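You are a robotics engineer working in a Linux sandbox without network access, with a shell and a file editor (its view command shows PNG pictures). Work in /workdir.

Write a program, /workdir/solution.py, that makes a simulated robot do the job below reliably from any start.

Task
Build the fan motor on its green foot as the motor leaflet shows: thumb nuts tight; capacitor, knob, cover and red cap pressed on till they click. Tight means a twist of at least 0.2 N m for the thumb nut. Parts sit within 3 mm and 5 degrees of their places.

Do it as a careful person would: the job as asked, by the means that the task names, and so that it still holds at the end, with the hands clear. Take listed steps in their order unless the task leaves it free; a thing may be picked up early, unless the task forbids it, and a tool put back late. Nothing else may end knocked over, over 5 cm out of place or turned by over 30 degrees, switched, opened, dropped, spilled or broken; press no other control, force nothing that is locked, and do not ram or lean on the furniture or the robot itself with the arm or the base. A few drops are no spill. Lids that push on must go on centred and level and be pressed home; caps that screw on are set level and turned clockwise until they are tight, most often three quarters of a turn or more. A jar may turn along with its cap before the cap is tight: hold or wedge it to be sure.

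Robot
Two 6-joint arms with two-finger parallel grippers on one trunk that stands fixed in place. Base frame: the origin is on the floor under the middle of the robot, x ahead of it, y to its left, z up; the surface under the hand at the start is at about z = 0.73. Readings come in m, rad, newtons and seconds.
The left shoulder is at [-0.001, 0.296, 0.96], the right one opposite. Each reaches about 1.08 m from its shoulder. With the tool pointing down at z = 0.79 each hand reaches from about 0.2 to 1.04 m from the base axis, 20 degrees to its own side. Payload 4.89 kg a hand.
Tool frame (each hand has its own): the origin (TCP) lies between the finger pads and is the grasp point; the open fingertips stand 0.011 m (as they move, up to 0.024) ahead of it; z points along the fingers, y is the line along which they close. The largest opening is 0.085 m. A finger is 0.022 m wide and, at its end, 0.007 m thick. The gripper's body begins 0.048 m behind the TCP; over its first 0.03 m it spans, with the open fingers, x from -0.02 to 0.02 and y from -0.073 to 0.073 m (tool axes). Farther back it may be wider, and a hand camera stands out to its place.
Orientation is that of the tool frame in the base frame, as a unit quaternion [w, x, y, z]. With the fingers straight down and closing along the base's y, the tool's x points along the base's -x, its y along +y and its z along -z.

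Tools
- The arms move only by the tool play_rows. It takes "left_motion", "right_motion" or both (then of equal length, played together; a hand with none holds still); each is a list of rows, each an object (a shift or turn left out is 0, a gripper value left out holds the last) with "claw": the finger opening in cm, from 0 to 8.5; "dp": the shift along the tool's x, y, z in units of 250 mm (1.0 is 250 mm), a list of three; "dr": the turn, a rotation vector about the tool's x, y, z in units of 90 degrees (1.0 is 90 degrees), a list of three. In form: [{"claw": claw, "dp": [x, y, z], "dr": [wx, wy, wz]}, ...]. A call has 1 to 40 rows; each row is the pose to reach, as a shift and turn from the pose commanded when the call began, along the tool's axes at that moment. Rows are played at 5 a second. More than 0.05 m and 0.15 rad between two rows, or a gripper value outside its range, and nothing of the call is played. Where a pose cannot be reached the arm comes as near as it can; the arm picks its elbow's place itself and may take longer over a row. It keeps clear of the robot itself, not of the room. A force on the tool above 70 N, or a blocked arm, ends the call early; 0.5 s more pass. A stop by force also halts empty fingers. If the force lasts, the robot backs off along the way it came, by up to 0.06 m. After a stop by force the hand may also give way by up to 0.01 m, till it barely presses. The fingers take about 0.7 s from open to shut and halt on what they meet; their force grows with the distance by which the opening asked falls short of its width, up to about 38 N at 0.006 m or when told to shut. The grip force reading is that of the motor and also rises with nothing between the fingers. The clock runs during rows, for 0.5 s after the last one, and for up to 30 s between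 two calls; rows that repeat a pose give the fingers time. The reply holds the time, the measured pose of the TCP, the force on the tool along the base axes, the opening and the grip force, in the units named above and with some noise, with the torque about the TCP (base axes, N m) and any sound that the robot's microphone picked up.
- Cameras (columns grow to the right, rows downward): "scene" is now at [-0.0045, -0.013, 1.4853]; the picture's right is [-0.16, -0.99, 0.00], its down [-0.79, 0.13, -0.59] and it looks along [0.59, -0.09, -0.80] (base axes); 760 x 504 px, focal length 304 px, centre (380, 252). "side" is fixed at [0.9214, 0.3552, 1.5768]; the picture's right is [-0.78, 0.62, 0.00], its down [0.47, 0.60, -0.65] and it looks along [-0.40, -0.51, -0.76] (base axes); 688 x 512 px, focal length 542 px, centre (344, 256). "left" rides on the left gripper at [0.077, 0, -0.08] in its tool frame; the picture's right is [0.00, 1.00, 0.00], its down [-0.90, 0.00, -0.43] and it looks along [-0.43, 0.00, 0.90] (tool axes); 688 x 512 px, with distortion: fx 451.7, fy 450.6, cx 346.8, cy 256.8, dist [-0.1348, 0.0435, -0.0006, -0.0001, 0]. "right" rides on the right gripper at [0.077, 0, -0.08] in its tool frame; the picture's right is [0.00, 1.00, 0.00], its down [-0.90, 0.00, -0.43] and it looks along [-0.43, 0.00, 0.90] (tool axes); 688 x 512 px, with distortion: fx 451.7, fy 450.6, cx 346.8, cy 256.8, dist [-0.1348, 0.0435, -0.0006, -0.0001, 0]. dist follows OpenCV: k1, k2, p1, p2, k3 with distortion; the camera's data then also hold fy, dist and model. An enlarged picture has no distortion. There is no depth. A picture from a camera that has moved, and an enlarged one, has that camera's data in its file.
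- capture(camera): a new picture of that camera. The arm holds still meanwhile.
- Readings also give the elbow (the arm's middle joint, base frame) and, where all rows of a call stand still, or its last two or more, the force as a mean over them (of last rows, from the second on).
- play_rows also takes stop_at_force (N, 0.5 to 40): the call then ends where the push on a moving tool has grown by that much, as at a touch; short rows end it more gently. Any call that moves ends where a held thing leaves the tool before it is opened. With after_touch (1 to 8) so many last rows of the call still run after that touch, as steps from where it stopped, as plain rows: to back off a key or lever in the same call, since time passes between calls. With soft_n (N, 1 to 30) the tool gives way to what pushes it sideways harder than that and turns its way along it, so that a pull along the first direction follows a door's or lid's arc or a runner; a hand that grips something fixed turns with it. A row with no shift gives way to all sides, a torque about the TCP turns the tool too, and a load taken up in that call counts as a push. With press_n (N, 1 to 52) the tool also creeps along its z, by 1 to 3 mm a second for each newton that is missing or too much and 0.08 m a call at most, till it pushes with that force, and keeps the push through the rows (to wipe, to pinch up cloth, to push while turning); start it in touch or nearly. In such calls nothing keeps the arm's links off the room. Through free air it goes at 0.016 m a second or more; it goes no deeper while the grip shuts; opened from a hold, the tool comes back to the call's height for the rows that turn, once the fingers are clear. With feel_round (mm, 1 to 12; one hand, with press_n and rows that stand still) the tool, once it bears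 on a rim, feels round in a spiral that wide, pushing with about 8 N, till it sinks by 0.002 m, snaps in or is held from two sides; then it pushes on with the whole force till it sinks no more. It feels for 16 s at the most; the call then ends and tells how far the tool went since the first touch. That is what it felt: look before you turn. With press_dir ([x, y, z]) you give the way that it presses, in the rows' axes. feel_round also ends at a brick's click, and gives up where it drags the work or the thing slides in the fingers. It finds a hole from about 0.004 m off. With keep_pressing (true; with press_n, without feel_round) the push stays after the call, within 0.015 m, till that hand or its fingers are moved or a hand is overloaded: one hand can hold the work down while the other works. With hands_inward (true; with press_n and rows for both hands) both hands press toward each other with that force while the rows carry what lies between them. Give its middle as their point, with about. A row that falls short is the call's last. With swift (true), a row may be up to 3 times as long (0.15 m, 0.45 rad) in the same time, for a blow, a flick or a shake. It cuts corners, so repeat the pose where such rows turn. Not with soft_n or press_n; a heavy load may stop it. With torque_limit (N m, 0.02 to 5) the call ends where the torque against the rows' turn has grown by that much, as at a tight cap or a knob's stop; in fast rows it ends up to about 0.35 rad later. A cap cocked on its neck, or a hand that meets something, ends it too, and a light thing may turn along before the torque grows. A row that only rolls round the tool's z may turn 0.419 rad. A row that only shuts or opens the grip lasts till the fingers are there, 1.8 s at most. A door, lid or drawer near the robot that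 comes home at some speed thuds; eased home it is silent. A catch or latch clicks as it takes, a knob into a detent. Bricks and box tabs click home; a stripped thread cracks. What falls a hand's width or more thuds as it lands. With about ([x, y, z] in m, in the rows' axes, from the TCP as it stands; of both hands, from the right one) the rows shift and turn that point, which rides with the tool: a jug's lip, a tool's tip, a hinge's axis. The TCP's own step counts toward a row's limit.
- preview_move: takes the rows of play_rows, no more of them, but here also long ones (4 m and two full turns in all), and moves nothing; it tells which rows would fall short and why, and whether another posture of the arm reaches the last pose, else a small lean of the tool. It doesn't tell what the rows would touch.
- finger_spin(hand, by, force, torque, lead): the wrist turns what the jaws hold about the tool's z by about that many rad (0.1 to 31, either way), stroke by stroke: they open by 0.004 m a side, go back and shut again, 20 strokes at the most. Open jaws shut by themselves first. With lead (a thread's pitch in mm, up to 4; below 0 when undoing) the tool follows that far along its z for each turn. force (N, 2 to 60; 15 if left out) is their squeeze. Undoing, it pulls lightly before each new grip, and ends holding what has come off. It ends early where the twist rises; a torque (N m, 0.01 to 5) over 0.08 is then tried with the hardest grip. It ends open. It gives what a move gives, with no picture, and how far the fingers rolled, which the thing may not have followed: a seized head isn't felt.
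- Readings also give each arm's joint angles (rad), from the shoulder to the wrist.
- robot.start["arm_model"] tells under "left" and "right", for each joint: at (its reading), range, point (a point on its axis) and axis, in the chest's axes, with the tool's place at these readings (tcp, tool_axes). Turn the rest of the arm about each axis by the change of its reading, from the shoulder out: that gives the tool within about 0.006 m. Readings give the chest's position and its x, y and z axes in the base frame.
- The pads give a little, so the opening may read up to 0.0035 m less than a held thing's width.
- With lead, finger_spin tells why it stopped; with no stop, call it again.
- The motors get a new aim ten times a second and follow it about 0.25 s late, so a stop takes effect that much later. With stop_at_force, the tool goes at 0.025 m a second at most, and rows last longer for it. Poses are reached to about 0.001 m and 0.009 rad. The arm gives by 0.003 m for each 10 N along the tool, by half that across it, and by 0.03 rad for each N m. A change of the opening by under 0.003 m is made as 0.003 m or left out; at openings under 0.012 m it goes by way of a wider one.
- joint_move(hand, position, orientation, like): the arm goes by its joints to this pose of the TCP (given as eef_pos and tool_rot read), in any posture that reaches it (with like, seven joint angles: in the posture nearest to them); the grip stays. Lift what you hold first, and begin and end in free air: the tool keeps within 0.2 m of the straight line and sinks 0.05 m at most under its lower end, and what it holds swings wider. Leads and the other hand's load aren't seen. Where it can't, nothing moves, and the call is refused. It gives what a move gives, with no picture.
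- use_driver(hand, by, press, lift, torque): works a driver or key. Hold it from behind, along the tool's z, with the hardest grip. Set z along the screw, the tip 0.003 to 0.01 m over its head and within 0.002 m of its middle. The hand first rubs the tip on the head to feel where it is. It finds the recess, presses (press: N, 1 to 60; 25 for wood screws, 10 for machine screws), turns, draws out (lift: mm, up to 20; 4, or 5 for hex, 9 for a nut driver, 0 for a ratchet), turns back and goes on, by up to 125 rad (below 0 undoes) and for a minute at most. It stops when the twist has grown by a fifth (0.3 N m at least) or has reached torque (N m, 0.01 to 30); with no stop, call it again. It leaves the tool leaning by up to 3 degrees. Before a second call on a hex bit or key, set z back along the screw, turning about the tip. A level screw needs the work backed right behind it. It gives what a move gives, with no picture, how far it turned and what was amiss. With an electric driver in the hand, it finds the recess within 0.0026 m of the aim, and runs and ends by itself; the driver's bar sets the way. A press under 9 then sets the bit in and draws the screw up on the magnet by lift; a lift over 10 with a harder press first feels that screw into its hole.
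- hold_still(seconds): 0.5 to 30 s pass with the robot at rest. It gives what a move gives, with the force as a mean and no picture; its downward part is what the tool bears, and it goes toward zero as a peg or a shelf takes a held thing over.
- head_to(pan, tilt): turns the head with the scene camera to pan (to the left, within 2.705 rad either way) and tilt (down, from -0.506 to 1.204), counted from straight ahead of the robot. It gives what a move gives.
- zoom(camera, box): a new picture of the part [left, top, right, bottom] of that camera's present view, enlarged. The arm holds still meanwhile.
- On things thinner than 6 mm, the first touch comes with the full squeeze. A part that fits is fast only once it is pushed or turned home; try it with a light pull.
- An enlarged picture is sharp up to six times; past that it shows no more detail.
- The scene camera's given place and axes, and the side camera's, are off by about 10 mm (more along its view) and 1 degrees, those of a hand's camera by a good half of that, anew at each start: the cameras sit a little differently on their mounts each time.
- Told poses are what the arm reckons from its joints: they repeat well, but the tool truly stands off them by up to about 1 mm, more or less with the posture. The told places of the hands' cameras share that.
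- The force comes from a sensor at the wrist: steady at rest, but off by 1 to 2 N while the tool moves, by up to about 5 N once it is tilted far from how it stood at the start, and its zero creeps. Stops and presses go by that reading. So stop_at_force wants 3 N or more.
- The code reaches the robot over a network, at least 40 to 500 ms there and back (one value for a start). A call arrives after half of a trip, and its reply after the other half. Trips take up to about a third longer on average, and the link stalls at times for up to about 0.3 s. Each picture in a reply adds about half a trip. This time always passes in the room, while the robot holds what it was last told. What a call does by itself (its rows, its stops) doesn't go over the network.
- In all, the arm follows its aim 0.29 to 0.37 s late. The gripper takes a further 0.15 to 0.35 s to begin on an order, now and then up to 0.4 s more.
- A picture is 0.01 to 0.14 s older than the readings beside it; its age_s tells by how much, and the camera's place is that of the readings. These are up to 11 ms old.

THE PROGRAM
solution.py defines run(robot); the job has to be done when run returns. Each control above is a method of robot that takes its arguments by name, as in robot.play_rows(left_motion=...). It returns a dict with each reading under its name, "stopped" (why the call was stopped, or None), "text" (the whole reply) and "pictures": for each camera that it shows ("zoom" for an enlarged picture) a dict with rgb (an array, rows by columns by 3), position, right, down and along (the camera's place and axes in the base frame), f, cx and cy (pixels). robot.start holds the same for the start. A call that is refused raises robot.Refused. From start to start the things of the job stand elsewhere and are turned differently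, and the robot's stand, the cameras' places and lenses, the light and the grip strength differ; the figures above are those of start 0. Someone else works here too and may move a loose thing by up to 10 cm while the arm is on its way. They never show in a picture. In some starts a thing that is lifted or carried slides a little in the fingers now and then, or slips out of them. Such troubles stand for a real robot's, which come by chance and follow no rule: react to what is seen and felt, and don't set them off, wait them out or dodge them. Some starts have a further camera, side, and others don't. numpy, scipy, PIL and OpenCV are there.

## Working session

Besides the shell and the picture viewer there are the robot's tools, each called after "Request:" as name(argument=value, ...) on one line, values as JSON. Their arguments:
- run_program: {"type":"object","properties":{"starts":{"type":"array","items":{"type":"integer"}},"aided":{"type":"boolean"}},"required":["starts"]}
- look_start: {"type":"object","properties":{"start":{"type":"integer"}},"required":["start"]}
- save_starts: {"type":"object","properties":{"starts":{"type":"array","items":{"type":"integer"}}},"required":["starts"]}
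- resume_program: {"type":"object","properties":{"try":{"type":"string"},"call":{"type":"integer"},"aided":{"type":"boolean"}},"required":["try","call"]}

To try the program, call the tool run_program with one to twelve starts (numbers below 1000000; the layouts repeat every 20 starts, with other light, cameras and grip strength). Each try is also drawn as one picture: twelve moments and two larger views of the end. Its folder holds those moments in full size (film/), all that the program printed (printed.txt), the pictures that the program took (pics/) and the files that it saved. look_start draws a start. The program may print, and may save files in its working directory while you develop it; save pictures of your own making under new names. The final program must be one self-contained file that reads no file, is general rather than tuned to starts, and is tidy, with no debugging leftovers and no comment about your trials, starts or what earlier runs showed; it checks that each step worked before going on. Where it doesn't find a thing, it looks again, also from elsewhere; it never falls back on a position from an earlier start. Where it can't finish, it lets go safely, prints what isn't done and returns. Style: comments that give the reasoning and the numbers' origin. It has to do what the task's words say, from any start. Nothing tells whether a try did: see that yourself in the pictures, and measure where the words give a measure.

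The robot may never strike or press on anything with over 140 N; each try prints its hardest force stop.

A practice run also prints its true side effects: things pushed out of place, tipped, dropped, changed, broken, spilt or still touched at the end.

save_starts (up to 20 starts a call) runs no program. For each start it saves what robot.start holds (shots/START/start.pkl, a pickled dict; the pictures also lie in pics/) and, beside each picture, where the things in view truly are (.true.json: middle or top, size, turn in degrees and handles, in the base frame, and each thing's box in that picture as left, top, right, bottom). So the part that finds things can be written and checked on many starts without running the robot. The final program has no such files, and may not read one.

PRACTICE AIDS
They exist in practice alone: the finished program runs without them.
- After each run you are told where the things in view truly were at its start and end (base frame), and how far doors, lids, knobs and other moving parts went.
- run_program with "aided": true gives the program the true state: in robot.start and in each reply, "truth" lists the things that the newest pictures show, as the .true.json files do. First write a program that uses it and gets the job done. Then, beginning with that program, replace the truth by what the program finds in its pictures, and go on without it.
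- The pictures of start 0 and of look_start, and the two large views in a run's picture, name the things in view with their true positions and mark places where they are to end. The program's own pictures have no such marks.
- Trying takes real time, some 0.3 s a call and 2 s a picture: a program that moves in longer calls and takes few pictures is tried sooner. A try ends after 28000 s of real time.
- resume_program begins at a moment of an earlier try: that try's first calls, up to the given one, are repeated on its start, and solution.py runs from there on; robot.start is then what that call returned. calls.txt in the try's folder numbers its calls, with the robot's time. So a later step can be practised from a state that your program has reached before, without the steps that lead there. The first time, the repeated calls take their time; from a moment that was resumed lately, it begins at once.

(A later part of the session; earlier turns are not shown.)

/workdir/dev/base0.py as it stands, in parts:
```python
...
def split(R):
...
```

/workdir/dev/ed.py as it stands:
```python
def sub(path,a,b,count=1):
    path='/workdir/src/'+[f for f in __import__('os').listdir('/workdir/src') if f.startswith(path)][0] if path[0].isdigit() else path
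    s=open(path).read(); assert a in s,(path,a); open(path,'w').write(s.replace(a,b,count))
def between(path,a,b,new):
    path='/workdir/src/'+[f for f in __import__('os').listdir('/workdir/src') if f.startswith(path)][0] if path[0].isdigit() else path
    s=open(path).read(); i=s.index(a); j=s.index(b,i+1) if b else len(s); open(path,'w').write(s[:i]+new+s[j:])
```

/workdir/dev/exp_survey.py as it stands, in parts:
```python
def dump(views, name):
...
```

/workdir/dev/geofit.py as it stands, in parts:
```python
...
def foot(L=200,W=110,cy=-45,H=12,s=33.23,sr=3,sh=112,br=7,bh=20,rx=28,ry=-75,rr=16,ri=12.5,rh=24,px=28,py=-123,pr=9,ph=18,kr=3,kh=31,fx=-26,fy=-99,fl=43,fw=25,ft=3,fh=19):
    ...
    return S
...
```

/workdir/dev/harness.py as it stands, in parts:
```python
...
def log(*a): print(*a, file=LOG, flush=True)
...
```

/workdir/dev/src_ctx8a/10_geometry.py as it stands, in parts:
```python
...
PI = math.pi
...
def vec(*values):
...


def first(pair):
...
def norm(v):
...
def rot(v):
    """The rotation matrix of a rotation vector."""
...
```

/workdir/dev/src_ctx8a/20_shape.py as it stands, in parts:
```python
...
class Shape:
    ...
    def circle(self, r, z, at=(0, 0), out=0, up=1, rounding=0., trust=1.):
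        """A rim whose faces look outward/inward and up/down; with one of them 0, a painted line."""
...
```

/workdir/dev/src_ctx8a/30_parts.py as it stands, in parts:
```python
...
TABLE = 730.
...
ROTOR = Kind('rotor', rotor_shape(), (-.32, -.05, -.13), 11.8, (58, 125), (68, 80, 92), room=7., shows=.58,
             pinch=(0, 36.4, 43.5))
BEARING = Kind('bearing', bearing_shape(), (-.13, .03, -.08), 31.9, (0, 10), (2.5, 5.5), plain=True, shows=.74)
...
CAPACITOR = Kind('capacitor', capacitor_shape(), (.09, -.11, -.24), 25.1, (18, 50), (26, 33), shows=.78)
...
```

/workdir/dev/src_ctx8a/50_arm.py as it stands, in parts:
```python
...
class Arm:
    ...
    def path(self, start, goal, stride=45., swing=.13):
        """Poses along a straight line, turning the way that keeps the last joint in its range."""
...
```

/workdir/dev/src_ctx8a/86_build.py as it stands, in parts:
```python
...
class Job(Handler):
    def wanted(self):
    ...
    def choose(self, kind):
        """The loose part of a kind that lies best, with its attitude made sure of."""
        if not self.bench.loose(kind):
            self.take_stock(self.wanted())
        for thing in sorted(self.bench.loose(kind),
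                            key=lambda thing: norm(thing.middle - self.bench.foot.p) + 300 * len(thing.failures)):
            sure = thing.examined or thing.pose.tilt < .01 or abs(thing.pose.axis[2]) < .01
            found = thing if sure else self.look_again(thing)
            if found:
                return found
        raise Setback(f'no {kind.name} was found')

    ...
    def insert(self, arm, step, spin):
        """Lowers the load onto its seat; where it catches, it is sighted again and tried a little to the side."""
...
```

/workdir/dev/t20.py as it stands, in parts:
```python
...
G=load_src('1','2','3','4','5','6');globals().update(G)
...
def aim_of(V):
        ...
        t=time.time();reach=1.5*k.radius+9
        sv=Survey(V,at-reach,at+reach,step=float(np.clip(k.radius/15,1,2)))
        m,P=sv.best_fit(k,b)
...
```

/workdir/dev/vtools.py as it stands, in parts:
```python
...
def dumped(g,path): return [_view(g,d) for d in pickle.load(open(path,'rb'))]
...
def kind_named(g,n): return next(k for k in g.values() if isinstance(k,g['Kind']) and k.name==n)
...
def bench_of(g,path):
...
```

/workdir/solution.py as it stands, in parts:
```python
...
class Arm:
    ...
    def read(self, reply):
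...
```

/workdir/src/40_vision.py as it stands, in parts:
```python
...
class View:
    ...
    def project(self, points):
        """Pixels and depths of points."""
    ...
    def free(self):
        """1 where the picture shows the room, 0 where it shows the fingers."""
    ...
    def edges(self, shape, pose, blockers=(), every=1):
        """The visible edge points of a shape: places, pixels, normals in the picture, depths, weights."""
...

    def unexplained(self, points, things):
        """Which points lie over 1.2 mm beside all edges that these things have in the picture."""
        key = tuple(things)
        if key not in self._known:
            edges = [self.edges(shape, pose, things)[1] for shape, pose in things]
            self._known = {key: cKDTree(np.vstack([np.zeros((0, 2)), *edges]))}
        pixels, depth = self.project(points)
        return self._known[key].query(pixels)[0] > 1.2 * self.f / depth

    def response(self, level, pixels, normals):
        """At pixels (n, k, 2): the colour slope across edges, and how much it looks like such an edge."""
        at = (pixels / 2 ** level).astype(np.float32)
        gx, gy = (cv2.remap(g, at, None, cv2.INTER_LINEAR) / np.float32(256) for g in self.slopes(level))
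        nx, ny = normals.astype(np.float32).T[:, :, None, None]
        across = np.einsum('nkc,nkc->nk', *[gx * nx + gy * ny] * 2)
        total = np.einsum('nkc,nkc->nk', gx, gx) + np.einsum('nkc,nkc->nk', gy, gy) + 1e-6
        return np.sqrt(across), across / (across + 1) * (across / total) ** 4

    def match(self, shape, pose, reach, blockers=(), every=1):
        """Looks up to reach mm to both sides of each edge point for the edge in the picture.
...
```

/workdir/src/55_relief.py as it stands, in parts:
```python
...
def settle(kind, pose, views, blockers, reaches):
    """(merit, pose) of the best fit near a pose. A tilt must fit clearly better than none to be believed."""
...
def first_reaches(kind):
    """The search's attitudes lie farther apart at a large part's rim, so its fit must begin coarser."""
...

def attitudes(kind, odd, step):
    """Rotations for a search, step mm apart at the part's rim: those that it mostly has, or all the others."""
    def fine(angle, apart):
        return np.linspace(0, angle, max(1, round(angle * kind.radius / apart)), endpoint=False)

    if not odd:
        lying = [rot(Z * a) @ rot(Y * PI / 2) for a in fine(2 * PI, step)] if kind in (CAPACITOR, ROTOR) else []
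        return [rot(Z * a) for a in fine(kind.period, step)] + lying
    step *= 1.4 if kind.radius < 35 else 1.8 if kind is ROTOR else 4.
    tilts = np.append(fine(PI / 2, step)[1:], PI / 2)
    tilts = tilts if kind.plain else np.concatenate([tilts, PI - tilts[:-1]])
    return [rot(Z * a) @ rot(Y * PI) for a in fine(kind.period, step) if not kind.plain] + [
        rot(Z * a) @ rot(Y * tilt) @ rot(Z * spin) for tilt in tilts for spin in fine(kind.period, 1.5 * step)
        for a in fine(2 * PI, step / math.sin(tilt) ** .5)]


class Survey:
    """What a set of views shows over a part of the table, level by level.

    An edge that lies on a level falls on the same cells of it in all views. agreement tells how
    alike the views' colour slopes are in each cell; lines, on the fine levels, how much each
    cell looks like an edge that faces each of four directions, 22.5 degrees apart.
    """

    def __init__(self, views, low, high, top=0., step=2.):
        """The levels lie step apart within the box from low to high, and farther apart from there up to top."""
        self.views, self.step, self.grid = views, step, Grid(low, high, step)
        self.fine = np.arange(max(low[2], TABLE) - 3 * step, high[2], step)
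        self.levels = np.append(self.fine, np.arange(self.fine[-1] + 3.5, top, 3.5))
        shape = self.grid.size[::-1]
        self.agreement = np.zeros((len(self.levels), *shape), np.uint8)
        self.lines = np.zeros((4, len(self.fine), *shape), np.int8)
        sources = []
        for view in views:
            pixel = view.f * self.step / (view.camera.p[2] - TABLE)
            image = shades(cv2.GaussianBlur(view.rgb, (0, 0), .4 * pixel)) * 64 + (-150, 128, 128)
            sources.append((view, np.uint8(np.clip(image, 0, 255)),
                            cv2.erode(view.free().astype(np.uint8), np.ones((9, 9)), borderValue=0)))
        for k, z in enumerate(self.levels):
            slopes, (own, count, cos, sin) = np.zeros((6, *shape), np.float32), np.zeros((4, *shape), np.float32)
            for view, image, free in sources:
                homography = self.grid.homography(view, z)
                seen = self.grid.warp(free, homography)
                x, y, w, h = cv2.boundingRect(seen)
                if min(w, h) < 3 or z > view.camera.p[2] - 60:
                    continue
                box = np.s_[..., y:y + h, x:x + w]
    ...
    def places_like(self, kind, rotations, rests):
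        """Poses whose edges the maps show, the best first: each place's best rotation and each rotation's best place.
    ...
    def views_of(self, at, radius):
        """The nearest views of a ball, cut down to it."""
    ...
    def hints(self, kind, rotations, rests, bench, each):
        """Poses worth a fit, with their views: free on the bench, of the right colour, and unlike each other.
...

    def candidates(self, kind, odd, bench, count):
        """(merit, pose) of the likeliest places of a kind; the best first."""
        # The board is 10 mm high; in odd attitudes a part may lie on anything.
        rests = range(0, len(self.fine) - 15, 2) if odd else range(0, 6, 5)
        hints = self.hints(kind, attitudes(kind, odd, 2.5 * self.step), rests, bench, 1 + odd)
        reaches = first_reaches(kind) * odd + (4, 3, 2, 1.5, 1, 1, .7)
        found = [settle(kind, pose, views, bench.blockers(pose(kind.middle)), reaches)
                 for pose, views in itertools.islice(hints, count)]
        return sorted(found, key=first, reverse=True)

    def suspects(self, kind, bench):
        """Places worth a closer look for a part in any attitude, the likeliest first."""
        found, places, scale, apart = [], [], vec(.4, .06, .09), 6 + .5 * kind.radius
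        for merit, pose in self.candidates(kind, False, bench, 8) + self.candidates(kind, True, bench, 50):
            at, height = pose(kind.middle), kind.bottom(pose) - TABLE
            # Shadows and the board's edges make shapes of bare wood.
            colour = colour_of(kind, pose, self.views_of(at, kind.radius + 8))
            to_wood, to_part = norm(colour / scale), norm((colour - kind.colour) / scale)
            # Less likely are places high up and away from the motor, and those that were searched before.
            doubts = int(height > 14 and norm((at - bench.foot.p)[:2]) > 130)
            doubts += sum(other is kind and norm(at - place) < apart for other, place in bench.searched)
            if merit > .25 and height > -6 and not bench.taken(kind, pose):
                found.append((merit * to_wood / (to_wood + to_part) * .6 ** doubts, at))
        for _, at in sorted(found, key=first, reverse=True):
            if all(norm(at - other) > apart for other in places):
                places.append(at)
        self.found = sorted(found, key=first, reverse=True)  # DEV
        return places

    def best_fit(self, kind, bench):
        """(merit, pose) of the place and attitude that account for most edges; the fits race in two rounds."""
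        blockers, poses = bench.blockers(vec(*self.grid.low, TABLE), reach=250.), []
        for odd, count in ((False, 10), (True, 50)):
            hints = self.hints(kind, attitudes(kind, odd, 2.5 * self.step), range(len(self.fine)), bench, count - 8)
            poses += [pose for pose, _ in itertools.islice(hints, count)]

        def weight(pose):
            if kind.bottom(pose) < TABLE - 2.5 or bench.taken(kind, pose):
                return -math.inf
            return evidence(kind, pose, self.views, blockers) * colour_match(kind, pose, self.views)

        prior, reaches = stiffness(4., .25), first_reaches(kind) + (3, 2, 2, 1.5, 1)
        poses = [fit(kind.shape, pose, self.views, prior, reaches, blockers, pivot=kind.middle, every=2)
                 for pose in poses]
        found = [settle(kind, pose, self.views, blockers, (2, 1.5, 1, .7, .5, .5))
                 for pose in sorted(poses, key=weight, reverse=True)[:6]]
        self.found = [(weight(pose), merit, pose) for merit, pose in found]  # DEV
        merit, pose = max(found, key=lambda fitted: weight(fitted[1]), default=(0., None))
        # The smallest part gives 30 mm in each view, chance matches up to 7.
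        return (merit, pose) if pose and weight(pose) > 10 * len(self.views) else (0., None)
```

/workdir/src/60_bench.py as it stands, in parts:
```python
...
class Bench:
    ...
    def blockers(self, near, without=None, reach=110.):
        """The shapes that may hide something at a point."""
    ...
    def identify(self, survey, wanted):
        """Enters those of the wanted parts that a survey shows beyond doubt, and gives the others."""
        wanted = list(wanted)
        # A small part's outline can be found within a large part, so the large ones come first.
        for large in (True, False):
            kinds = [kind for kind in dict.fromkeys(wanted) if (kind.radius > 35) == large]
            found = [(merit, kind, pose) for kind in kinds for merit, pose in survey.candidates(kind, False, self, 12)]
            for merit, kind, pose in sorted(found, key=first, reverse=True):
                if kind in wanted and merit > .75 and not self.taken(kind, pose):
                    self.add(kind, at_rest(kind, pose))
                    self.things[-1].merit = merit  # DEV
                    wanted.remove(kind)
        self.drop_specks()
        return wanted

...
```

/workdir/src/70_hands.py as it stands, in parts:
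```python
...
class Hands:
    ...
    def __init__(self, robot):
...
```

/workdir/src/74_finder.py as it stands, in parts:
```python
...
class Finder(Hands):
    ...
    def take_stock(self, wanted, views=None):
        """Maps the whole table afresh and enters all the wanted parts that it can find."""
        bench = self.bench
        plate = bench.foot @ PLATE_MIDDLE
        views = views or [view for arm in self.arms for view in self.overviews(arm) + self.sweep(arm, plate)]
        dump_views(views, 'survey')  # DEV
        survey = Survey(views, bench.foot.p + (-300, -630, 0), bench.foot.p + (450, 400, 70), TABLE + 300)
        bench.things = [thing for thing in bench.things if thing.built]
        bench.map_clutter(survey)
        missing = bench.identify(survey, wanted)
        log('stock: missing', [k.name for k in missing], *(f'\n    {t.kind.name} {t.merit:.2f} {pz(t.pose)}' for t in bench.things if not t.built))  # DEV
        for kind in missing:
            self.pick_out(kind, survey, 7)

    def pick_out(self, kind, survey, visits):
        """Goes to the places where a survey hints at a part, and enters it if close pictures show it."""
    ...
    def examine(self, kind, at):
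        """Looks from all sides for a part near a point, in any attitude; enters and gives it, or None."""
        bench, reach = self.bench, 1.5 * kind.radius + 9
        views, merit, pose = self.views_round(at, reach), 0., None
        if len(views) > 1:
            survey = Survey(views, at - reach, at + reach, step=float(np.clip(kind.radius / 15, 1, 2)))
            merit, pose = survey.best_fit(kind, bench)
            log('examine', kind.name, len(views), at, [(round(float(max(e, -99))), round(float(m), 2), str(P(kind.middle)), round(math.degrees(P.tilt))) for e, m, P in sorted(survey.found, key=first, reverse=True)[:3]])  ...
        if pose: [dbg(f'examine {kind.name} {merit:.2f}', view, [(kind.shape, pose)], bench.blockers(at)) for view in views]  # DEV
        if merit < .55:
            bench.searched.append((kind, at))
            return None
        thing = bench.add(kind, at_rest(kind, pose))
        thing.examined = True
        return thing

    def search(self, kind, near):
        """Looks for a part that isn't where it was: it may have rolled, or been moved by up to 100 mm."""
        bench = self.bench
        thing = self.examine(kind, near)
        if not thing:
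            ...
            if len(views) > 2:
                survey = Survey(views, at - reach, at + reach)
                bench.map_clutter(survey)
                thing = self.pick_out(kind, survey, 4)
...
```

```bash
cd /workdir && cat > dev/cases.py <<'E'
import re,glob,ast,pickle,os,numpy as np
cases=[]
for f in sorted(glob.glob('runs/02[0-9]_*/log.txt')):
    d=os.path.dirname(f);L=[l for l in open(f) if l.startswith(('dump','examine','== state','stock','PLAN','SETBACK'))];state=0;last=None
    if not os.path.exists(d+'/state_0.pkl'): continue
    for i,l in enumerate(L):
        if l.startswith('== state'): state=int(l.split()[2])
        if l.startswith('examine'): last=re.match(r'examine ([a-z ]+) \d',l)[1]
        m=re.match(r'dump (\d+) (round|survey)',l)
        if not m or i+1>=len(L): continue
        if m[2]=='survey': kinds=set(ast.literal_eval(L[i+1].split('missing')[1].strip())) if 'missing' in L[i+1] else set()
        elif not L[i+1].startswith('examine'): kinds={last}
        else: continue
        for k in kinds:
            for l2 in L[i+1:]:
                if k and l2.startswith('PLAN') and k in l2 and m[2]=='survey': break
                e=re.match(r'examine ([a-z ]+) (\d) \[.*?\] (\[.*\])',l2)
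                if e and e[1]==k:
                    R=ast.literal_eval(e[3])
                    if R and R[0][1]>.62 and R[0][0]>90:
                        cases.append((d,int(m[1]),m[2],state,k,np.array(R[0][2][1:-1].split(),float),R[0][3]));break
cases=[c for c in cases if not (c[0].endswith('024_start21') and c[1]>9) and not(c[0].endswith('024_start28') and c[1]==3)]
cases+=[('runs/024_start28',3,'round',1,'bearing',np.array([384.8,21.5,761.6]),90),('runs/024_start27',1,'survey',0,'knob',np.array([359,-390,742.]),86),
 ('runs/024_start21',7,'round',6,'silver end shield',np.array([363.7,109.9,809.4]),58),('runs/024_start21',9,'survey',6,'silver end shield',np.array([363.7,109.9,809.4]),58)]
pickle.dump(cases,open('dev/cases.pkl','wb'))
for c in cases: print(c[0][6:],*c[1:5],c[5].round(),c[6])
E
python dev/cases.py; cat /tmp/t20.out | cut -c1-100 | tail -n +12
```

```text
21_start1 1 survey 0 thumb nut [340. -80. 743.] 89
21_start10 5 round 5 bearing [731.  41. 735.] 0
21_start13 1 survey 0 rotor [869. 180. 770.] 58
21_start13 4 round 2 stator [620. 207. 752.] 0
21_start4 3 round 12 capacitor [ 757. -285.  743.] 90
21_start4 6 round 13 terminal block [ 536. -338.  748.] 0
21_start6 3 round 2 stator [726.  80. 752.] 0
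21_start6 6 round 6 silver end shield [526. 223. 752.] 0
21_start7 1 survey 0 bearing [ 591. -188.  744.] 38
21_start7 1 survey 0 knob [ 357. -390.  742.] 83
21_start7 7 survey 0 bearing [ 591. -188.  744.] 38
21_start7 7 survey 0 knob [ 357. -390.  743.] 83
21_start7 14 survey 0 bearing [ 591. -188.  744.] 39
21_start7 14 survey 0 knob [ 357. -390.  742.] 84
21_start7 21 survey 0 bearing [ 591. -188.  744.] 39
21_start7 21 survey 0 knob [ 357. -390.  743.] 84
21_start7 27 survey 0 bearing [ 591. -188.  744.] 39
21_start7 27 survey 0 knob [ 357. -390.  742.] 84
21_start8 1 survey 0 rotor [594. 151. 753.] 90
21_start9 1 survey 0 thumb nut [ 620. -184.  741.] 48
22_start10 5 round 9 thumb nut [ 655. -156.  747.] 0
22_start11 1 survey 0 rotor [778.  50. 751.] 90
22_start11 4 round 2 stator [433. 122. 751.] 0
22_start11 7 round 2 stator [410.  33. 751.] 0
22_start11 10 round 8 thumb nut [ 589. -199.  755.] 39
22_start11 14 round 10 thumb nut [ 606. -390.  747.] 0
22_start14 5 round 12 capacitor [538. 243. 742.] 90
22_start17 6 round 6 silver end shield [387. 247. 753.] 0
22_start18 3 round 5 bearing [731. -32. 736.] 0
22_start19 4 round 6 silver end shield [452. 186. 752.] 0
22_start7 1 survey 0 bearing [ 592. -188.  744.] 39
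22_start7 1 survey 0 knob [ 357. -390.  741.] 86
22_start7 7 round 5 bearing [ 392. -104.  735.] 0
22_start7 11 round 11 knob [428. 128. 742.] 84
22_start8 1 survey 0 rotor [594. 151. 752.] 90
22_start8 5 round 8 thumb nut [498.  32. 737.] 2
23_start22 1 survey 0 thumb nut [ 734. -204.  741.] 49
23_start22 1 survey 0 bearing [ 696. -364.  741.] 23
23_start22 8 round 12 capacitor [509.  89. 742.] 90
23_start26 3 round 9 thumb nut [ 732. -207.  737.] 0
23_start30 1 survey 0 bearing [ 632. -314.  740.] 24
23_start30 6 round 13 terminal block [447. 156. 737.] 0
23_start31 1 survey 0 rotor [777.  50. 752.] 90
23_start31 8 round 3 rotor [691. -68. 751.] 92
23_start31 13 survey 3 rotor [692. -69. 752.] 90
23_start31 16 round 7 thumb nut [ 674. -114.  737.] 0
23_start32 1 survey 0 rotor [509.  89. 752.] 90
23_start32 4 round 1 bearing [389. -96. 735.] 0
23_start32 7 round 2 stator [323. 118. 753.] 0
23_start32 13 round 3 rotor [403.  84. 754.] 90
23_start34 3 round 5 bearing [ 722. -217.  736.] 0
24_start21 1 survey 0 thumb nut [340. -79. 742.] 89
24_start21 1 survey 0 knob [ 479. -348.  738.] 0
24_start21 9 survey 6 knob [ 479. -348.  738.] 2
24_start21 9 survey 6 thumb nut [340. -79. 742.] 89
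24_start25 3 round 1 bearing [656. -45. 735.] 0
24_start27 1 survey 0 bearing [ 592. -189.  744.] 39
24_start27 6 round 0 black end shield [391.  88. 742.] 0
24_start28 5 survey 5 bearing [385.  21. 762.] 90
24_start28 13 survey 5 bearing [385.  21. 762.] 90
24_start29 1 survey 0 thumb nut [ 621. -183.  740.] 48
24_start33 1 survey 0 rotor [869. 180. 769.] 58
24_start51 1 survey 0 rotor [778.  50. 752.] 90
24_start51 7 round 3 rotor [574. 110. 751.] 90
24_start28 3 round 1 bearing [385.  22. 762.] 90
24_start27 1 survey 0 knob [ 359. -390.  742.] 86
24_start21 7 round 6 silver end shield [364. 110. 809.] 58
24_start21 9 survey 6 silver end shield [364. 110. 809.] 58
24.28 16 bearing 0.71 [289.5 178.4 746.6] 90 low 0.7 5s 223/0.71/90 219/0.71/90 -30/0.30/62 -41/0.17
24.28 17 bearing 0.76 [302.5 173.2 746.3] 90 low 0.3 7s 254/0.76/90 11/0.39/71 1/0.30/56 -2/0.37/73 
24.28 18 bearing 0.73 [295.1 107.5 746.8] 90 low 0.8 5s 231/0.73/90 -1/0.35/69 -5/0.34/71 -10/0.32/6
24.28 19 bearing 0.93 [577.7 -60.2 746.2] 90 low 0.2 5s 422/0.93/90 52/0.43/73 34/0.40/71 11/0.36/78
24.28 20 bearing 1.11 [ 590.7 -130.   735.1] 0 low 0.0 5s 670/1.11/0 667/1.10/0 667/1.10/0 180/0.59/
24.28 21 capacitor 1.10 [ 542.9 -280.4  747.5] 76 low -0.4 4s 512/1.10/76 511/1.10/76 511/1.10/76 51
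24.28 22 terminal block 0.65 [383.3  -7.7 755.1] 3 low 17.0 10s 87/0.65/3 77/0.51/0 76/0.52/0 76/0.5
24.28 23 terminal block 1.21 [384.2  -8.1 754.1] 0 low 16.6 11s 254/1.21/0 254/1.21/0 252/1.21/0 247
24.51 2 rotor 0.75 [777.9  49.6 751.7] 90 low 0.0 17s 225/0.75/90 225/0.75/90 -56/0.03/162 -101/0.36
24.51 3 rotor 0.78 [777.9  49.7 751.5] 90 low -0.3 17s 253/0.78/90 253/0.78/90 251/0.78/90 -84/0.39/
24.51 4 rotor 0.95 [788.2  47.6 751.5] 90 low -0.4 17s 379/0.95/90 378/0.95/90 374/0.94/90 243/0.78/
24.51 5 rotor 0.87 [804.8  41.5 751.2] 90 low -0.5 12s 218/0.87/90 217/0.87/90 130/0.69/88 128/0.69/
```

```bash
cd /workdir && pkill -f t20.py; cp -r src dev/src_ctx8b; cat > /tmp/e4.py <<'E'
import sys;sys.path.insert(0,'dev')
from ed import *
between('40','    def unexplained(','    def response(','''    def edges_of(self, things):
        """The pixels of the edges that these things have in the picture."""
        return np.vstack([np.zeros((0, 2))] + [self.edges(shape, pose, things)[1] for shape, pose in things])

    def unexplained(self, points, things):
        """Which points lie over 1.2 mm beside all edges of these things."""
        key = tuple(things)
        if key not in self._known:
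            self._known = {key: cKDTree(self.edges_of(things))}
        pixels, depth = self.project(points)
        return self._known[key].query(pixels)[0] > 1.2 * self.f / depth

''')
sub('55','''    def __init__(self, views, low, high, top=0., step=2.):
        """The levels lie step apart within the box from low to high, and farther apart from there up to top."""
''','''    def __init__(self, views, low, high, top=0., step=2., known=()):
        """The levels lie step apart within the box from low to high, and farther apart from there up to top.

        The edges of the known things are left out.
        """
''')
sub('55','''            sources.append((view, np.uint8(np.clip(image, 0, 255)),
                            cv2.erode(view.free().astype(np.uint8), np.ones((9, 9)), borderValue=0)))
''','''            free = cv2.erode(view.free().astype(np.uint8), np.ones((9, 9)), borderValue=0)
            for u, v in np.round(view.edges_of(known)).astype(int):
                cv2.circle(free, (u, v), round(MASK * pixel), 0, -1)
            sources.append((view, np.uint8(np.clip(image, 0, 255)), free))
''')
sub('55','class Survey:','MASK = 1.2\n\n\nclass Survey:')
E
python /tmp/e4.py; cat > dev/t40.py <<'E'
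# benchmark of suspects: t40.py mode part/of [name-filter]
import sys;sys.path.insert(0,'dev')
from t20 import *
C=pickle.load(open('dev/cases.pkl','rb'))
skip=lambda c:(c[0].endswith('21_start7') and c[1]>1) or (c[6]<5 and c[4] not in('knob','thumb nut','terminal block')) or (c[4]=='rotor' and c[2]=='survey' and not c[0].endswith(('33','51')))
C=[c for c in C if not skip(c)]
mask=float(sys.argv[1]);G['MASK']=mask;part,of=map(int,sys.argv[2].split('/'))
for ci,(d,n,typ,state,name,true,tilt) in list(enumerate(C))[part::of]:
    if len(sys.argv)>3 and str(ci) not in sys.argv[3].split(','): continue
    V=dumped(G,f'{d}/views/{n}_{typ}.pkl');k=kind_named(G,name)
    b=bench_of(G,f'{d}/state_{state}.pkl');t=time.time()
    loose=[x for x in b.things if x.kind is k and not x.built]
    if loose:
        ref=true if typ=='survey' or state==0 else None
        drop=[min(loose,key=lambda x:norm(x.middle-true))] if ref is not None and min(norm(x.middle-true) for x in loose)<10 else [min(loose,key=lambda x:norm(x.middle-b.foot.p))]
        b.things=[x for x in b.things if x not in drop]
    known=b.blockers(b.foot.p,reach=2000.) if mask else ()
    if typ=='round': at=aim_of(V);at[2]=740;reach=125+k.radius;sv=Survey(V,at-reach,at+reach,known=known)
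    else: sv=Survey(V,b.foot.p+(-300,-630,0),b.foot.p+(450,400,70),known=known)
    S=sv.suspects(k,b);tol=max(10,.5*k.radius)
    r=[i for i,a in enumerate(S) if norm(a-true)<tol];sc=[s for s,a in sv.found if norm(a-true)<tol];ot=[s for s,a in sv.found if norm(a-true)>=tol]
    print(ci,d[6:],n,typ,name,tilt,'rank',r[0] if r else '-',f'{max(sc,default=0):.2f} vs {max(ot,default=0):.2f} {time.time()-t:.0f}s',flush=True)
E
(python dev/t40.py 0 0/1 > /tmp/b0.out 2>&1 & python dev/t40.py 1.2 0/1 > /tmp/b1.out 2>&1 & sleep 570); cat /tmp/b0.out | wc -l
```

```text
32
```

```bash
cd /workdir && sleep 100; paste <(cut -c1-75 /tmp/b0.out) <(sed 's/.*rank/rank/' /tmp/b1.out) | column -t -s$'\t'
```

```text
bash: column: command not found
```

```bash
cd /workdir && paste <(cut -c1-75 /tmp/b0.out) <(sed 's/.*rank/rank/' /tmp/b1.out); pgrep -f t40 | wc -l
```

```text
0 21_start1 1 survey thumb nut 89 rank 0 0.29 vs 0.24 22s	rank 0 0.40 vs 0.19 22s
1 21_start4 3 round capacitor 90 rank 0 0.90 vs 0.34 12s	rank 0 0.90 vs 0.34 10s
2 21_start4 6 round terminal block 0 rank 0 0.52 vs 0.14 17s	rank 0 0.52 vs 0.14 16s
3 21_start7 1 survey bearing 38 rank 0 0.48 vs 0.24 19s	rank 0 0.48 vs 0.24 22s
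4 21_start7 1 survey knob 83 rank 0 0.41 vs 0.40 20s	rank 0 0.41 vs 0.40 23s
5 21_start9 1 survey thumb nut 48 rank 0 0.62 vs 0.10 22s	rank 0 0.62 vs 0.25 23s
6 22_start10 5 round thumb nut 0 rank 0 0.79 vs 0.23 9s	rank 0 0.79 vs 0.30 7s
7 22_start11 10 round thumb nut 39 rank 0 0.54 vs 0.00 15s	rank 0 0.54 vs 0.20 13s
8 22_start11 14 round thumb nut 0 rank 0 1.00 vs 0.19 7s	rank 0 1.00 vs 0.19 7s
9 22_start14 5 round capacitor 90 rank 0 0.88 vs 0.18 17s	rank 0 0.88 vs 0.18 17s
10 22_start7 1 survey bearing 39 rank 0 0.49 vs 0.21 19s	rank 0 0.49 vs 0.21 23s
11 22_start7 1 survey knob 86 rank 1 0.40 vs 0.40 22s	rank 1 0.40 vs 0.40 20s
12 22_start7 11 round knob 84 rank 0 0.37 vs 0.27 14s	rank 0 0.37 vs 0.23 12s
13 22_start8 5 round thumb nut 2 rank 0 0.96 vs 0.03 14s	rank 0 0.96 vs 0.09 15s
14 23_start22 1 survey thumb nut 49 rank 0 0.40 vs 0.27 25s	rank 0 0.40 vs 0.27 24s
15 23_start22 1 survey bearing 23 rank 0 0.70 vs 0.23 19s	rank 0 0.70 vs 0.23 20s
16 23_start22 8 round capacitor 90 rank 0 1.05 vs 0.36 18s	rank 0 1.05 vs 0.36 18s
17 23_start26 3 round thumb nut 0 rank 0 0.99 vs 0.00 6s	rank 0 0.99 vs 0.03 6s
18 23_start30 1 survey bearing 24 rank 0 0.63 vs 0.24 18s	rank 0 0.63 vs 0.24 20s
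19 23_start30 6 round terminal block 0 rank 0 0.48 vs 0.15 16s	rank 0 0.48 vs 0.15 15s
20 23_start31 8 round rotor 92 rank 0 0.59 vs 0.44 24s	rank 0 0.59 vs 0.44 23s
21 23_start31 16 round thumb nut 0 rank 0 0.74 vs 0.11 8s	rank 0 0.74 vs 0.37 9s
22 23_start32 13 round rotor 90 rank 0 0.60 vs 0.45 22s	rank 0 0.60 vs 0.50 21s
23 24_start21 1 survey thumb nut 89 rank 0 0.31 vs 0.25 16s	rank 0 0.31 vs 0.20 17s
24 24_start21 1 survey knob 0 rank 0 0.59 vs 0.41 16s	rank 0 0.59 vs 0.41 17s
25 24_start21 9 survey knob 2 rank 0 0.61 vs 0.38 14s	rank 0 0.61 vs 0.33 15s
26 24_start21 9 survey thumb nut 89 rank 0 0.27 vs 0.25 17s	rank 0 0.40 vs 0.25 21s
27 24_start27 1 survey bearing 39 rank 0 0.35 vs 0.25 17s	rank 0 0.35 vs 0.25 18s
28 24_start28 5 survey bearing 90 rank - 0.00 vs 0.23 16s	rank 0 0.38 vs 0.23 17s
29 24_start28 13 survey bearing 90 rank 0 0.33 vs 0.21 16s	rank 0 0.33 vs 0.21 16s
30 24_start29 1 survey thumb nut 48 rank 0 0.66 vs 0.24 19s	rank 0 0.66 vs 0.33 20s
31 24_start33 1 survey rotor 58 rank 0 0.56 vs 0.46 38s	rank - 0.39 vs 0.46 41s
32 24_start51 1 survey rotor 90 rank 0 0.64 vs 0.61 39s	rank 0 0.64 vs 0.61 41s
33 24_start51 7 round rotor 90 rank 0 0.76 vs 0.31 23s	rank 0 0.76 vs 0.26 25s
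34 24_start28 3 round bearing 90 rank 0 0.30 vs 0.00 8s	rank 0 0.30 vs 0.00 8s
35 24_start27 1 survey knob 86 rank 1 0.29 vs 0.30 19s	rank 0 0.29 vs 0.26 17s
36 24_start21 7 round silver end shield 58 rank 0 0.70 vs 0.00 28s	
2
```

```bash
cd /workdir && cat > dev/t39.py <<'E'
import sys;sys.path.insert(0,'dev')
from t20 import *
d='runs/024_start28';k=BEARING;true=vec(384.8,21.5,761.6);G['MASK']=float(sys.argv[1])
V=dumped(G,f'{d}/views/3_round.pkl')
b=bench_of(G,f'{d}/state_1.pkl');b.things=[t for t in b.things if t.kind is not k or t.built]
for off in((0,0,0),(1,.6,0),(.4,1.2,0),(1.5,1.6,0)):
    at=vec(405.7,65.6,740)+off;reach=125+k.radius;t=time.time()
    sv=Survey(V,at-reach,at+reach,step=float(sys.argv[2]),known=b.blockers(b.foot.p,reach=2000.))
    rests=range(0,len(sv.fine)-15,2);A=attitudes(k,True,2.5*sv.step)
    L=sv.places_like(k,A,rests)
    H=[p for p,_ in itertools.islice(sv.hints(k,A,rests,b,2),50)]
    print(sys.argv[1:],'places',[(i,round(math.degrees(p.tilt))) for i,p in enumerate(L) if norm(p(k.middle)-true)<6][:5],'hints',[(i,round(settle(k,p,sv.views_of(p(k.middle),k.radius+8),b.blockers(p(k.middle)),(4,3,2,1.5,1,1,.7))[0],2)) for i,p in enumerate(H) if norm(p(k.middle)-true)<6],f'{time.time()-t:.0f}s')
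E
(python dev/t39.py 1.2 2; python dev/t39.py 1.7 2) > /tmp/a.out & (python dev/t39.py 1.2 1.5; python dev/t39.py 1.7 1.5) > /tmp/b.out; wait; cat /tmp/a.out /tmp/b.out; tail -2 /tmp/b1.out
```

```text
['1.2', '2'] places [(13, 90)] hints [(5, np.float64(0.54))] 3s
['1.2', '2'] places [(11, 90), (12, 68), (38, 90)] hints [(4, np.float64(0.54)), (5, np.float64(0.13))] 3s
['1.2', '2'] places [(2, 90), (16, 68), (37, 90)] hints [(0, np.float64(0.54)), (7, np.float64(0.13))] 4s
['1.2', '2'] places [(10, 90), (56, 90)] hints [(4, np.float64(0.54))] 4s
['1.7', '2'] places [(0, 90), (3, 68), (14, 90), (46, 45), (57, 45)] hints [(0, np.float64(0.54)), (3, np.float64(0.13))] 4s
['1.7', '2'] places [(4, 68), (8, 90), (18, 90), (41, 45), (54, 45)] hints [(4, np.float64(0.13)), (8, np.float64(0.54))] 4s
['1.7', '2'] places [(0, 90), (13, 90), (45, 45)] hints [(0, np.float64(0.54))] 4s
['1.7', '2'] places [(2, 90), (10, 90), (57, 45)] hints [(1, np.float64(0.54))] 3s
['1.2', '1.5'] places [(19, 72), (48, 90), (58, 90)] hints [(1, np.float64(0.12))] 10s
['1.2', '1.5'] places [(20, 72), (53, 90), (66, 90)] hints [(1, np.float64(0.13))] 10s
['1.2', '1.5'] places [(23, 72), (37, 90), (42, 90)] hints [(3, np.float64(0.12))] 10s
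['1.2', '1.5'] places [(24, 72), (58, 90), (62, 90)] hints [(2, np.float64(0.12))] 4s
['1.7', '1.5'] places [(3, 72), (30, 90), (40, 90), (72, 72)] hints [(1, np.float64(0.12))] 4s
['1.7', '1.5'] places [(3, 72), (22, 90), (42, 90)] hints [(0, np.float64(0.13))] 4s
['1.7', '1.5'] places [(2, 72), (13, 90), (22, 90)] hints [(0, np.float64(0.13))] 4s
['1.7', '1.5'] places [(8, 72), (39, 90), (42, 90), (66, 72)] hints [(1, np.float64(0.12))] 4s
36 24_start21 7 round silver end shield 58 rank 0 0.70 vs 0.00 29s
37 24_start21 9 survey silver end shield 58 rank - 0.00 vs 0.46 49s
```

```bash
cd /workdir && cat > /tmp/e5.py <<'E'
import sys;sys.path.insert(0,'dev')
from ed import *
sub('55','MASK = 1.2\n\n\n','')
sub('55','round(MASK * pixel)','round(1.5 * pixel)')
between('55','def attitudes(','class Survey:','''# How a part may lie: as such parts are laid out, any way on flat ground, or leaning on something.
USUAL, FLAT, LEANING = range(3)


def attitudes(kind, how, step):
    """Rotations for a search, about step mm apart at the part's rim."""
    def fine(angle, apart):
        return np.linspace(0, angle, max(1, round(angle * kind.radius / apart)), endpoint=False)

    def tilted(tilt, spins, apart):
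        yaws = fine(PI if kind.plain and tilt == PI / 2 else 2 * PI, apart / math.sin(tilt) ** .5)
        return [rot(Z * yaw) @ rot(Y * tilt) @ rot(Z * spin) for spin in spins for yaw in yaws]

    level = [rot(Z * yaw) for yaw in fine(kind.period, step)]
    if how == USUAL:
        return level + tilted(PI / 2, [0], step) * (kind in (CAPACITOR, ROTOR))
    step *= 1.4 if kind.radius < 35 else 1.8 if kind is ROTOR else 4.
    if how == FLAT:
        over = [R @ rot(Y * PI) for R in level if not kind.plain]
        return level + over + tilted(PI / 2, {0, kind.period / 2}, .6 * step)
    tilts = np.append(fine(PI / 2, step)[1:], PI / 2)
    tilts = tilts if kind.plain else np.concatenate([tilts, PI - tilts[:-1]])
    return [R for tilt in tilts for R in tilted(tilt, fine(kind.period, 1.5 * step), step)]


''')
between('55','    def candidates(','    def suspects(','''    def candidates(self, kind, how, bench, count):
        """(merit, pose) of the likeliest places of a kind; the best first."""
        # The board is 10 mm high; a part that has fallen may lie on anything.
        rests = range(0, 6, 5) if how == USUAL else range(0, len(self.fine) - 15, 2)
        hints = self.hints(kind, attitudes(kind, how, 2.5 * self.step), rests, bench, 1 + (how != USUAL))
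        reaches = first_reaches(kind) * (how != USUAL) + (4, 3, 2, 1.5, 1, 1, .7)
        found = [settle(kind, pose, views, bench.blockers(pose(kind.middle)), reaches)
                 for pose, views in itertools.islice(hints, count)]
        return sorted(found, key=first, reverse=True)

''')
sub('55','''        for merit, pose in self.candidates(kind, False, bench, 8) + self.candidates(kind, True, bench, 50):
''','''        shares = (USUAL, 8), (FLAT, 20), (LEANING, 40)
        for merit, pose in (fitted for how, count in shares for fitted in self.candidates(kind, how, bench, count)):
''')
sub('55','''        for odd, count in ((False, 10), (True, 50)):
            hints = self.hints(kind, attitudes(kind, odd, 2.5 * self.step), range(len(self.fine)), bench, count - 8)
''','''        for how, count, each in ((USUAL, 8, 2), (FLAT, 12, 5), (LEANING, 45, 38)):
            hints = self.hints(kind, attitudes(kind, how, 2.5 * self.step), range(len(self.fine)), bench, each)
''')
sub('60','survey.candidates(kind, False, self, 12)','survey.candidates(kind, USUAL, self, 12)')
sub('74','''        survey = Survey(views, bench.foot.p + (-300, -630, 0), bench.foot.p + (450, 400, 70), TABLE + 300)
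''','''        low, high = bench.foot.p + (-300, -630, 0), bench.foot.p + (450, 400, 70)
        survey = Survey(views, low, high, TABLE + 300)
''')
sub('74','''        for kind in missing:
            self.pick_out(kind, survey, 7)
''','''        if missing:
            survey = Survey(views, low, high, known=bench.blockers(bench.foot.p, reach=math.inf))
        for kind in missing:
            self.pick_out(kind, survey, 7)
''')
sub('74','''            survey = Survey(views, at - reach, at + reach, step=float(np.clip(kind.radius / 15, 1, 2)))
''','''            step = float(np.clip(kind.radius / 15, 1, 2))
            survey = Survey(views, at - reach, at + reach, step=step, known=bench.blockers(at))
''')
sub('74','''                survey = Survey(views, at - reach, at + reach)
''','''                survey = Survey(views, at - reach, at + reach, known=bench.blockers(at, reach=2 * reach))
''')
sub('86','''            self.take_stock(self.wanted())
''','''            self.take_stock(self.wanted())
        if not self.bench.loose(kind):
            # The map of the whole table doesn't reach as high as the motor.
            self.search(kind, self.bench.foot.p + Z * 80)
''')
E
python /tmp/e5.py; sed -i "s/step=float(np.clip(k.radius\/15,1,2)))/step=float(np.clip(k.radius\/15,1,2)),known=b.blockers(at))/" dev/t20.py
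(python dev/t40.py 1.5 0/1 0,4,11,12,20,23,26,27,28,31,32,34,35,36 > /tmp/b1.out 2>&1 & timeout 560 python dev/t20.py 24.27:2,3,4 24.21:2,3,4,5,8,63,64 24.28:14,15,16,17,18,21,22,23 24.51:2,3,5 23.37 22.7 22.11 2>&1 | cut -c1-150; wait); cat /tmp/b1.out
```

```text
24.27 2 bearing 1.04 [ 591.7 -188.6  744.4] 39 low 0.6 7s 525/1.04/39 522/1.03/39 521/1.02/39 520/1.03/38 58/0.44/4 57/0.43/19
24.27 3 knob [451.9 210.4 754.1] none
24.27 4 knob [536.7 -86.2 753.9] none
24.21 2 thumb nut [ 401.7 -263.2  744.3] none
24.21 3 thumb nut [ 615.9 -143.6  755.9] none
24.21 4 thumb nut 1.01 [340.2 -79.5 742.1] 89 low -0.3 6s 156/1.01/89 156/1.01/89 107/0.79/90 107/0.79/90 9/0.44/11 9/0.45/29
24.21 5 knob 0.88 [ 479.5 -348.2  738. ] 0 low 0.5 4s 187/0.88/0 185/0.87/0 179/0.84/0 177/0.86/0 177/0.86/0 172/0.86/0
24.21 8 silver end shield 0.81 [363.7 109.9 809.4] 58 low 26.3 16s 800/0.81/58 800/0.81/58 -210/0.21/93 -220/0.19/90 -222/0.27/70 -255/0.22/72
24.21 63 thumb nut [ 401.4 -263.3  744.2] none
24.21 64 knob 0.85 [ 479.4 -348.3  737.8] 0 low 0.3 4s 180/0.85/0 175/0.85/0 174/0.85/0 173/0.85/0 173/0.85/0 171/0.84/0
24.28 14 bearing 0.89 [384.8  21.5 761.6] 90 low 15.6 5s 343/0.89/90 342/0.88/90 32/0.35/74 9/0.13/68 -6/0.10/63 -6/0.05/83
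24.28 15 bearing 0.78 [289.4 178.3 746.4] 90 low 0.5 8s 212/0.78/90 210/0.77/90 209/0.78/90 -16/0.31/71 -27/0.22/86 -29/0.23/87
24.28 16 bearing 0.73 [289.7 178.3 746.6] 90 low 0.6 6s 227/0.73/90 224/0.71/90 224/0.71/90 166/0.63/89 -30/0.30/62 -44/0.29/63
24.28 17 bearing 0.74 [302.5 173.2 746.3] 90 low 0.3 9s 248/0.74/90 247/0.74/90 125/0.55/89 11/0.39/71 1/0.30/56 -2/0.37/73
24.28 18 bearing 0.67 [295.1 107.6 746.8] 90 low 0.9 9s 213/0.67/90 210/0.67/90 -1/0.35/69 -5/0.34/71 -10/0.32/69 -19/0.25/57
24.28 21 capacitor 1.10 [ 542.9 -280.4  747.5] 76 low -0.4 7s 512/1.10/76 512/1.10/76 511/1.10/76 511/1.10/76 510/1.10/76 219/0.67/103
24.28 22 terminal block 0.51 [384.2  -8.3 753.7] 0 low 16.2 14s 77/0.51/0 77/0.51/0 77/0.51/0 76/0.52/0 76/0.51/0 76/0.51/0
24.28 23 terminal block 1.21 [384.2  -8.1 754.1] 0 low 16.6 14s 254/1.21/0 252/1.21/0 247/1.21/0 247/1.21/0 247/1.21/0 247/1.21/0
24.51 2 rotor 0.75 [777.9  49.6 751.7] 90 low 0.0 16s 225/0.75/90 225/0.75/90 225/0.75/90 -33/0.03/121 -101/0.36/73 -116/0.06/162
24.51 3 rotor 0.78 [778.   49.7 751.5] 90 low -0.3 17s 253/0.78/90 253/0.78/90 253/0.78/90 251/0.78/90 -84/0.39/87 -93/0.08/70
24.51 5 rotor 0.87 [804.8  41.5 751.2] 90 low -0.5 15s 218/0.87/90 218/0.87/90 217/0.87/90 130/0.69/88 128/0.69/88 128/0.69/88
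23.37 2 sleeve 1.14 [ 690.9 -219.2  734.8] 0 low -0.5 4s 273/1.14/0 269/1.14/0 269/1.14/0 269/1.14/0 269/1.14/0 51/0.57/53
23.37 3 sleeve 1.17 [ 690.7 -219.3  734.7] 0 low -0.5 4s 278/1.17/0 278/1.17/0 276/1.16/0 275/1.16/0 273/1.16/0 49/0.56/54
23.37 4 sleeve 1.19 [ 690.8 -219.4  735. ] 0 low -0.2 3s 289/1.19/0 289/1.19/0 288/1.19/0 287/1.19/0 287/1.19/0 49/0.56/55
23.37 5 sleeve 1.17 [ 690.8 -219.4  734.9] 0 low -0.4 4s 274/1.17/0 272/1.16/0 272/1.16/0 272/1.16/0 272/1.16/0 271/1.16/0
23.37 6 sleeve 0.86 [439.7 129.6 735.1] 0 low -0.1 4s 139/0.86/0 138/0.86/0 136/0.85/0 135/0.84/0 135/0.84/0 -inf/0.59/32
23.37 7 capacitor 1.04 [419.6  49.4 742.3] 90 low -0.2 8s 477/1.04/90 477/1.04/90 477/1.04/90 477/1.04/90 477/1.04/90 477/1.04/90
23.37 8 cover 1.12 [ 400.2 -254.   745.9] 12 low 0.9 10s 382/1.12/12 382/1.12/12 382/1.12/12 380/1.11/12 380/1.11/12 380/1.11/12
23.37 9 cover 0.67 [489.3 288.7 739.6] 0 low -0.4 15s 178/0.67/0 177/0.67/0 151/0.66/2 151/0.65/5 149/0.67/0 149/0.67/0
22.7 2 bearing 1.11 [ 591.7 -188.1  743.9] 39 low 0.0 9s 622/1.11/39 621/1.10/39 619/1.10/39 146/0.57/34 62/0.41/17 62/0.41/17
22.7 3 knob [ 722.1 -156.2  752.3] none
22.7 4 knob 0.87 [ 357.3 -389.8  741.3] 85 low -1.5 6s 157/0.87/85 155/0.85/85 153/0.86/82 153/0.86/82 147/0.86/81 65/0.59/37
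22.7 5 bearing 1.06 [390.   -9.6 734.9] 0 low -0.1 8s 606/1.06/0 606/1.06/0 604/1.06/0 603/1.06/0 188/0.61/0 113/0.51/14
22.7 6 bearing [ 344.1 -154.1  734.1] none
22.7 8 bearing 1.11 [ 392.4 -103.7  735.2] 0 low 0.1 6s 677/1.11/0 676/1.11/0 676/1.11/0 676/1.11/0 116/0.52/29 104/0.51/36
22.7 9 knob 0.94 [469.2 111.  742.6] 85 low -0.2 7s 175/0.94/85 175/0.93/85 175/0.93/85 174/0.93/85 171/0.92/85 171/0.92/85
22.7 10 knob [483.9 118.1 742.6] none
22.7 12 knob 0.82 [428.1 128.1 742.4] 84 low -0.5 6s 134/0.82/84 133/0.83/84 132/0.82/84 130/0.81/84 129/0.81/84 124/0.79/84
22.7 13 knob 0.95 [540.2 120.3 738.1] 0 low 0.6 6s 225/0.95/0 222/0.95/0 221/0.94/0 221/0.94/0 219/0.95/0 217/0.94/0
22.7 14 capacitor 1.09 [379.7  70.6 742.4] 90 low -0.3 7s 512/1.09/90 512/1.09/90 512/1.09/90 512/1.09/90 512/1.09/90 511/1.09/90
22.11 2 rotor 0.96 [778.1  49.7 751.2] 90 low -0.7 10s 294/0.96/90 294/0.96/90 294/0.96/90 294/0.96/90 -28/0.44/88 -61/0.37/103
22.11 3 stator [479.3  52.6 761.6] none
22.11 5 stator 1.17 [433.1 121.8 750.8] 0 low 0.1 14s 875/1.17/0 875/1.17/0 280/0.75/0 280/0.75/0 237/0.72/0 -237/0.27/95
22.11 6 stator [433.8 121.4 749.6] none
22.11 8 stator 1.14 [409.9  33.1 750.8] 0 low 0.2 12s 841/1.14/0 841/1.14/0 251/0.73/0 226/0.72/0 226/0.72/0 -195/0.28/91
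22.11 9 thumb nut [ 566.7 -154.   762.7] none
22.11 11 thumb nut 1.20 [ 589.3 -199.   755.3] 39 low 15.4 7s 199/1.20/39 197/1.20/39 196/1.20/39 196/1.20/39 135/0.93/141 37/0.54/24
22.11 12 thumb nut 1.16 [680.6 -69.5 736.9] 0 low -0.1 8s 247/1.16/0 244/1.16/0 244/1.16/0 244/1.15/0 241/1.14/0 196/0.97/179
22.11 13 thumb nut [ 602.4 -323.8  751.1] none
22.11 15 thumb nut 1.19 [ 605.5 -389.6  746.5] 1 low 9.4 4s 259/1.19/1 256/1.19/0 256/1.19/0 255/1.18/0 254/1.19/0 253/1.19/0
22.11 16 capacitor 1.12 [ 676.3 -475.6  742. ] 90 low -0.6 4s 543/1.12/90 543/1.12/90 543/1.12/90 543/1.12/90 543/1.12/90 543/1.12/90
22.11 17 capacitor 1.10 [540.5  77.4 742.3] 90 low -0.3 11s 531/1.10/90 531/1.10/90 531/1.10/90 531/1.10/90 531/1.10/90 531/1.10/90
22.11 18 capacitor 1.10 [431.3   8.  742.4] 90 low -0.2 7s 530/1.10/90 530/1.10/90 530/1.10/90 530/1.10/90 530/1.10/90 529/1.10/90
0 21_start1 1 survey thumb nut 89 rank 0 0.29 vs 0.19 25s
4 21_start7 1 survey knob 83 rank 0 0.41 vs 0.40 22s
11 22_start7 1 survey knob 86 rank 0 0.41 vs 0.40 21s
12 22_start7 11 round knob 84 rank 0 0.66 vs 0.26 14s
20 23_start31 8 round rotor 92 rank 0 0.59 vs 0.44 30s
23 24_start21 1 survey thumb nut 89 rank 0 0.31 vs 0.29 25s
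26 24_start21 9 survey thumb nut 89 rank 0 0.27 vs 0.25 26s
27 24_start27 1 survey bearing 39 rank 0 0.35 vs 0.25 23s
28 24_start28 5 survey bearing 90 rank 0 0.38 vs 0.23 19s
31 24_start33 1 survey rotor 58 rank 1 0.39 vs 0.46 48s
32 24_start51 1 survey rotor 90 rank 0 0.64 vs 0.61 45s
34 24_start28 3 round bearing 90 rank 0 0.30 vs 0.00 9s
35 24_start27 1 survey knob 86 rank 0 0.29 vs 0.26 21s
36 24_start21 7 round silver end shield 58 rank 0 0.70 vs 0.21 38s
```

```bash
cd /workdir && cat dev/mk.sh; echo '{"setbacks":7,"resume":"024_start21/state_6.pkl","last":6}' > dev/opt.json && dev/mk.sh && python -c "import ast;ast.parse(open('solution.py').read())"
```

```text
#!/bin/bash
# usage: mk.sh [final]   -> solution.py ; lines ending in "# DEV" and the harness are left out of the final build
cd /workdir; python - "$@" <<'P'
import sys,glob
final='final' in sys.argv
parts=[open(f).read().strip('\n') for f in sorted(glob.glob('src/*.py'))]
if final: parts=['\n'.join(l.replace('#FINAL ','') for l in p.split('\n') if not l.endswith('# DEV')) for p in parts]
else: parts.append(open('dev/harness.py').read().replace("json.load(open('/workdir/dev/opt.json'))",open('dev/opt.json').read().strip()))
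open('solution.py','w').write('\n\n\n'.join(parts)+'\n')
P
python -m py_compile solution.py
```

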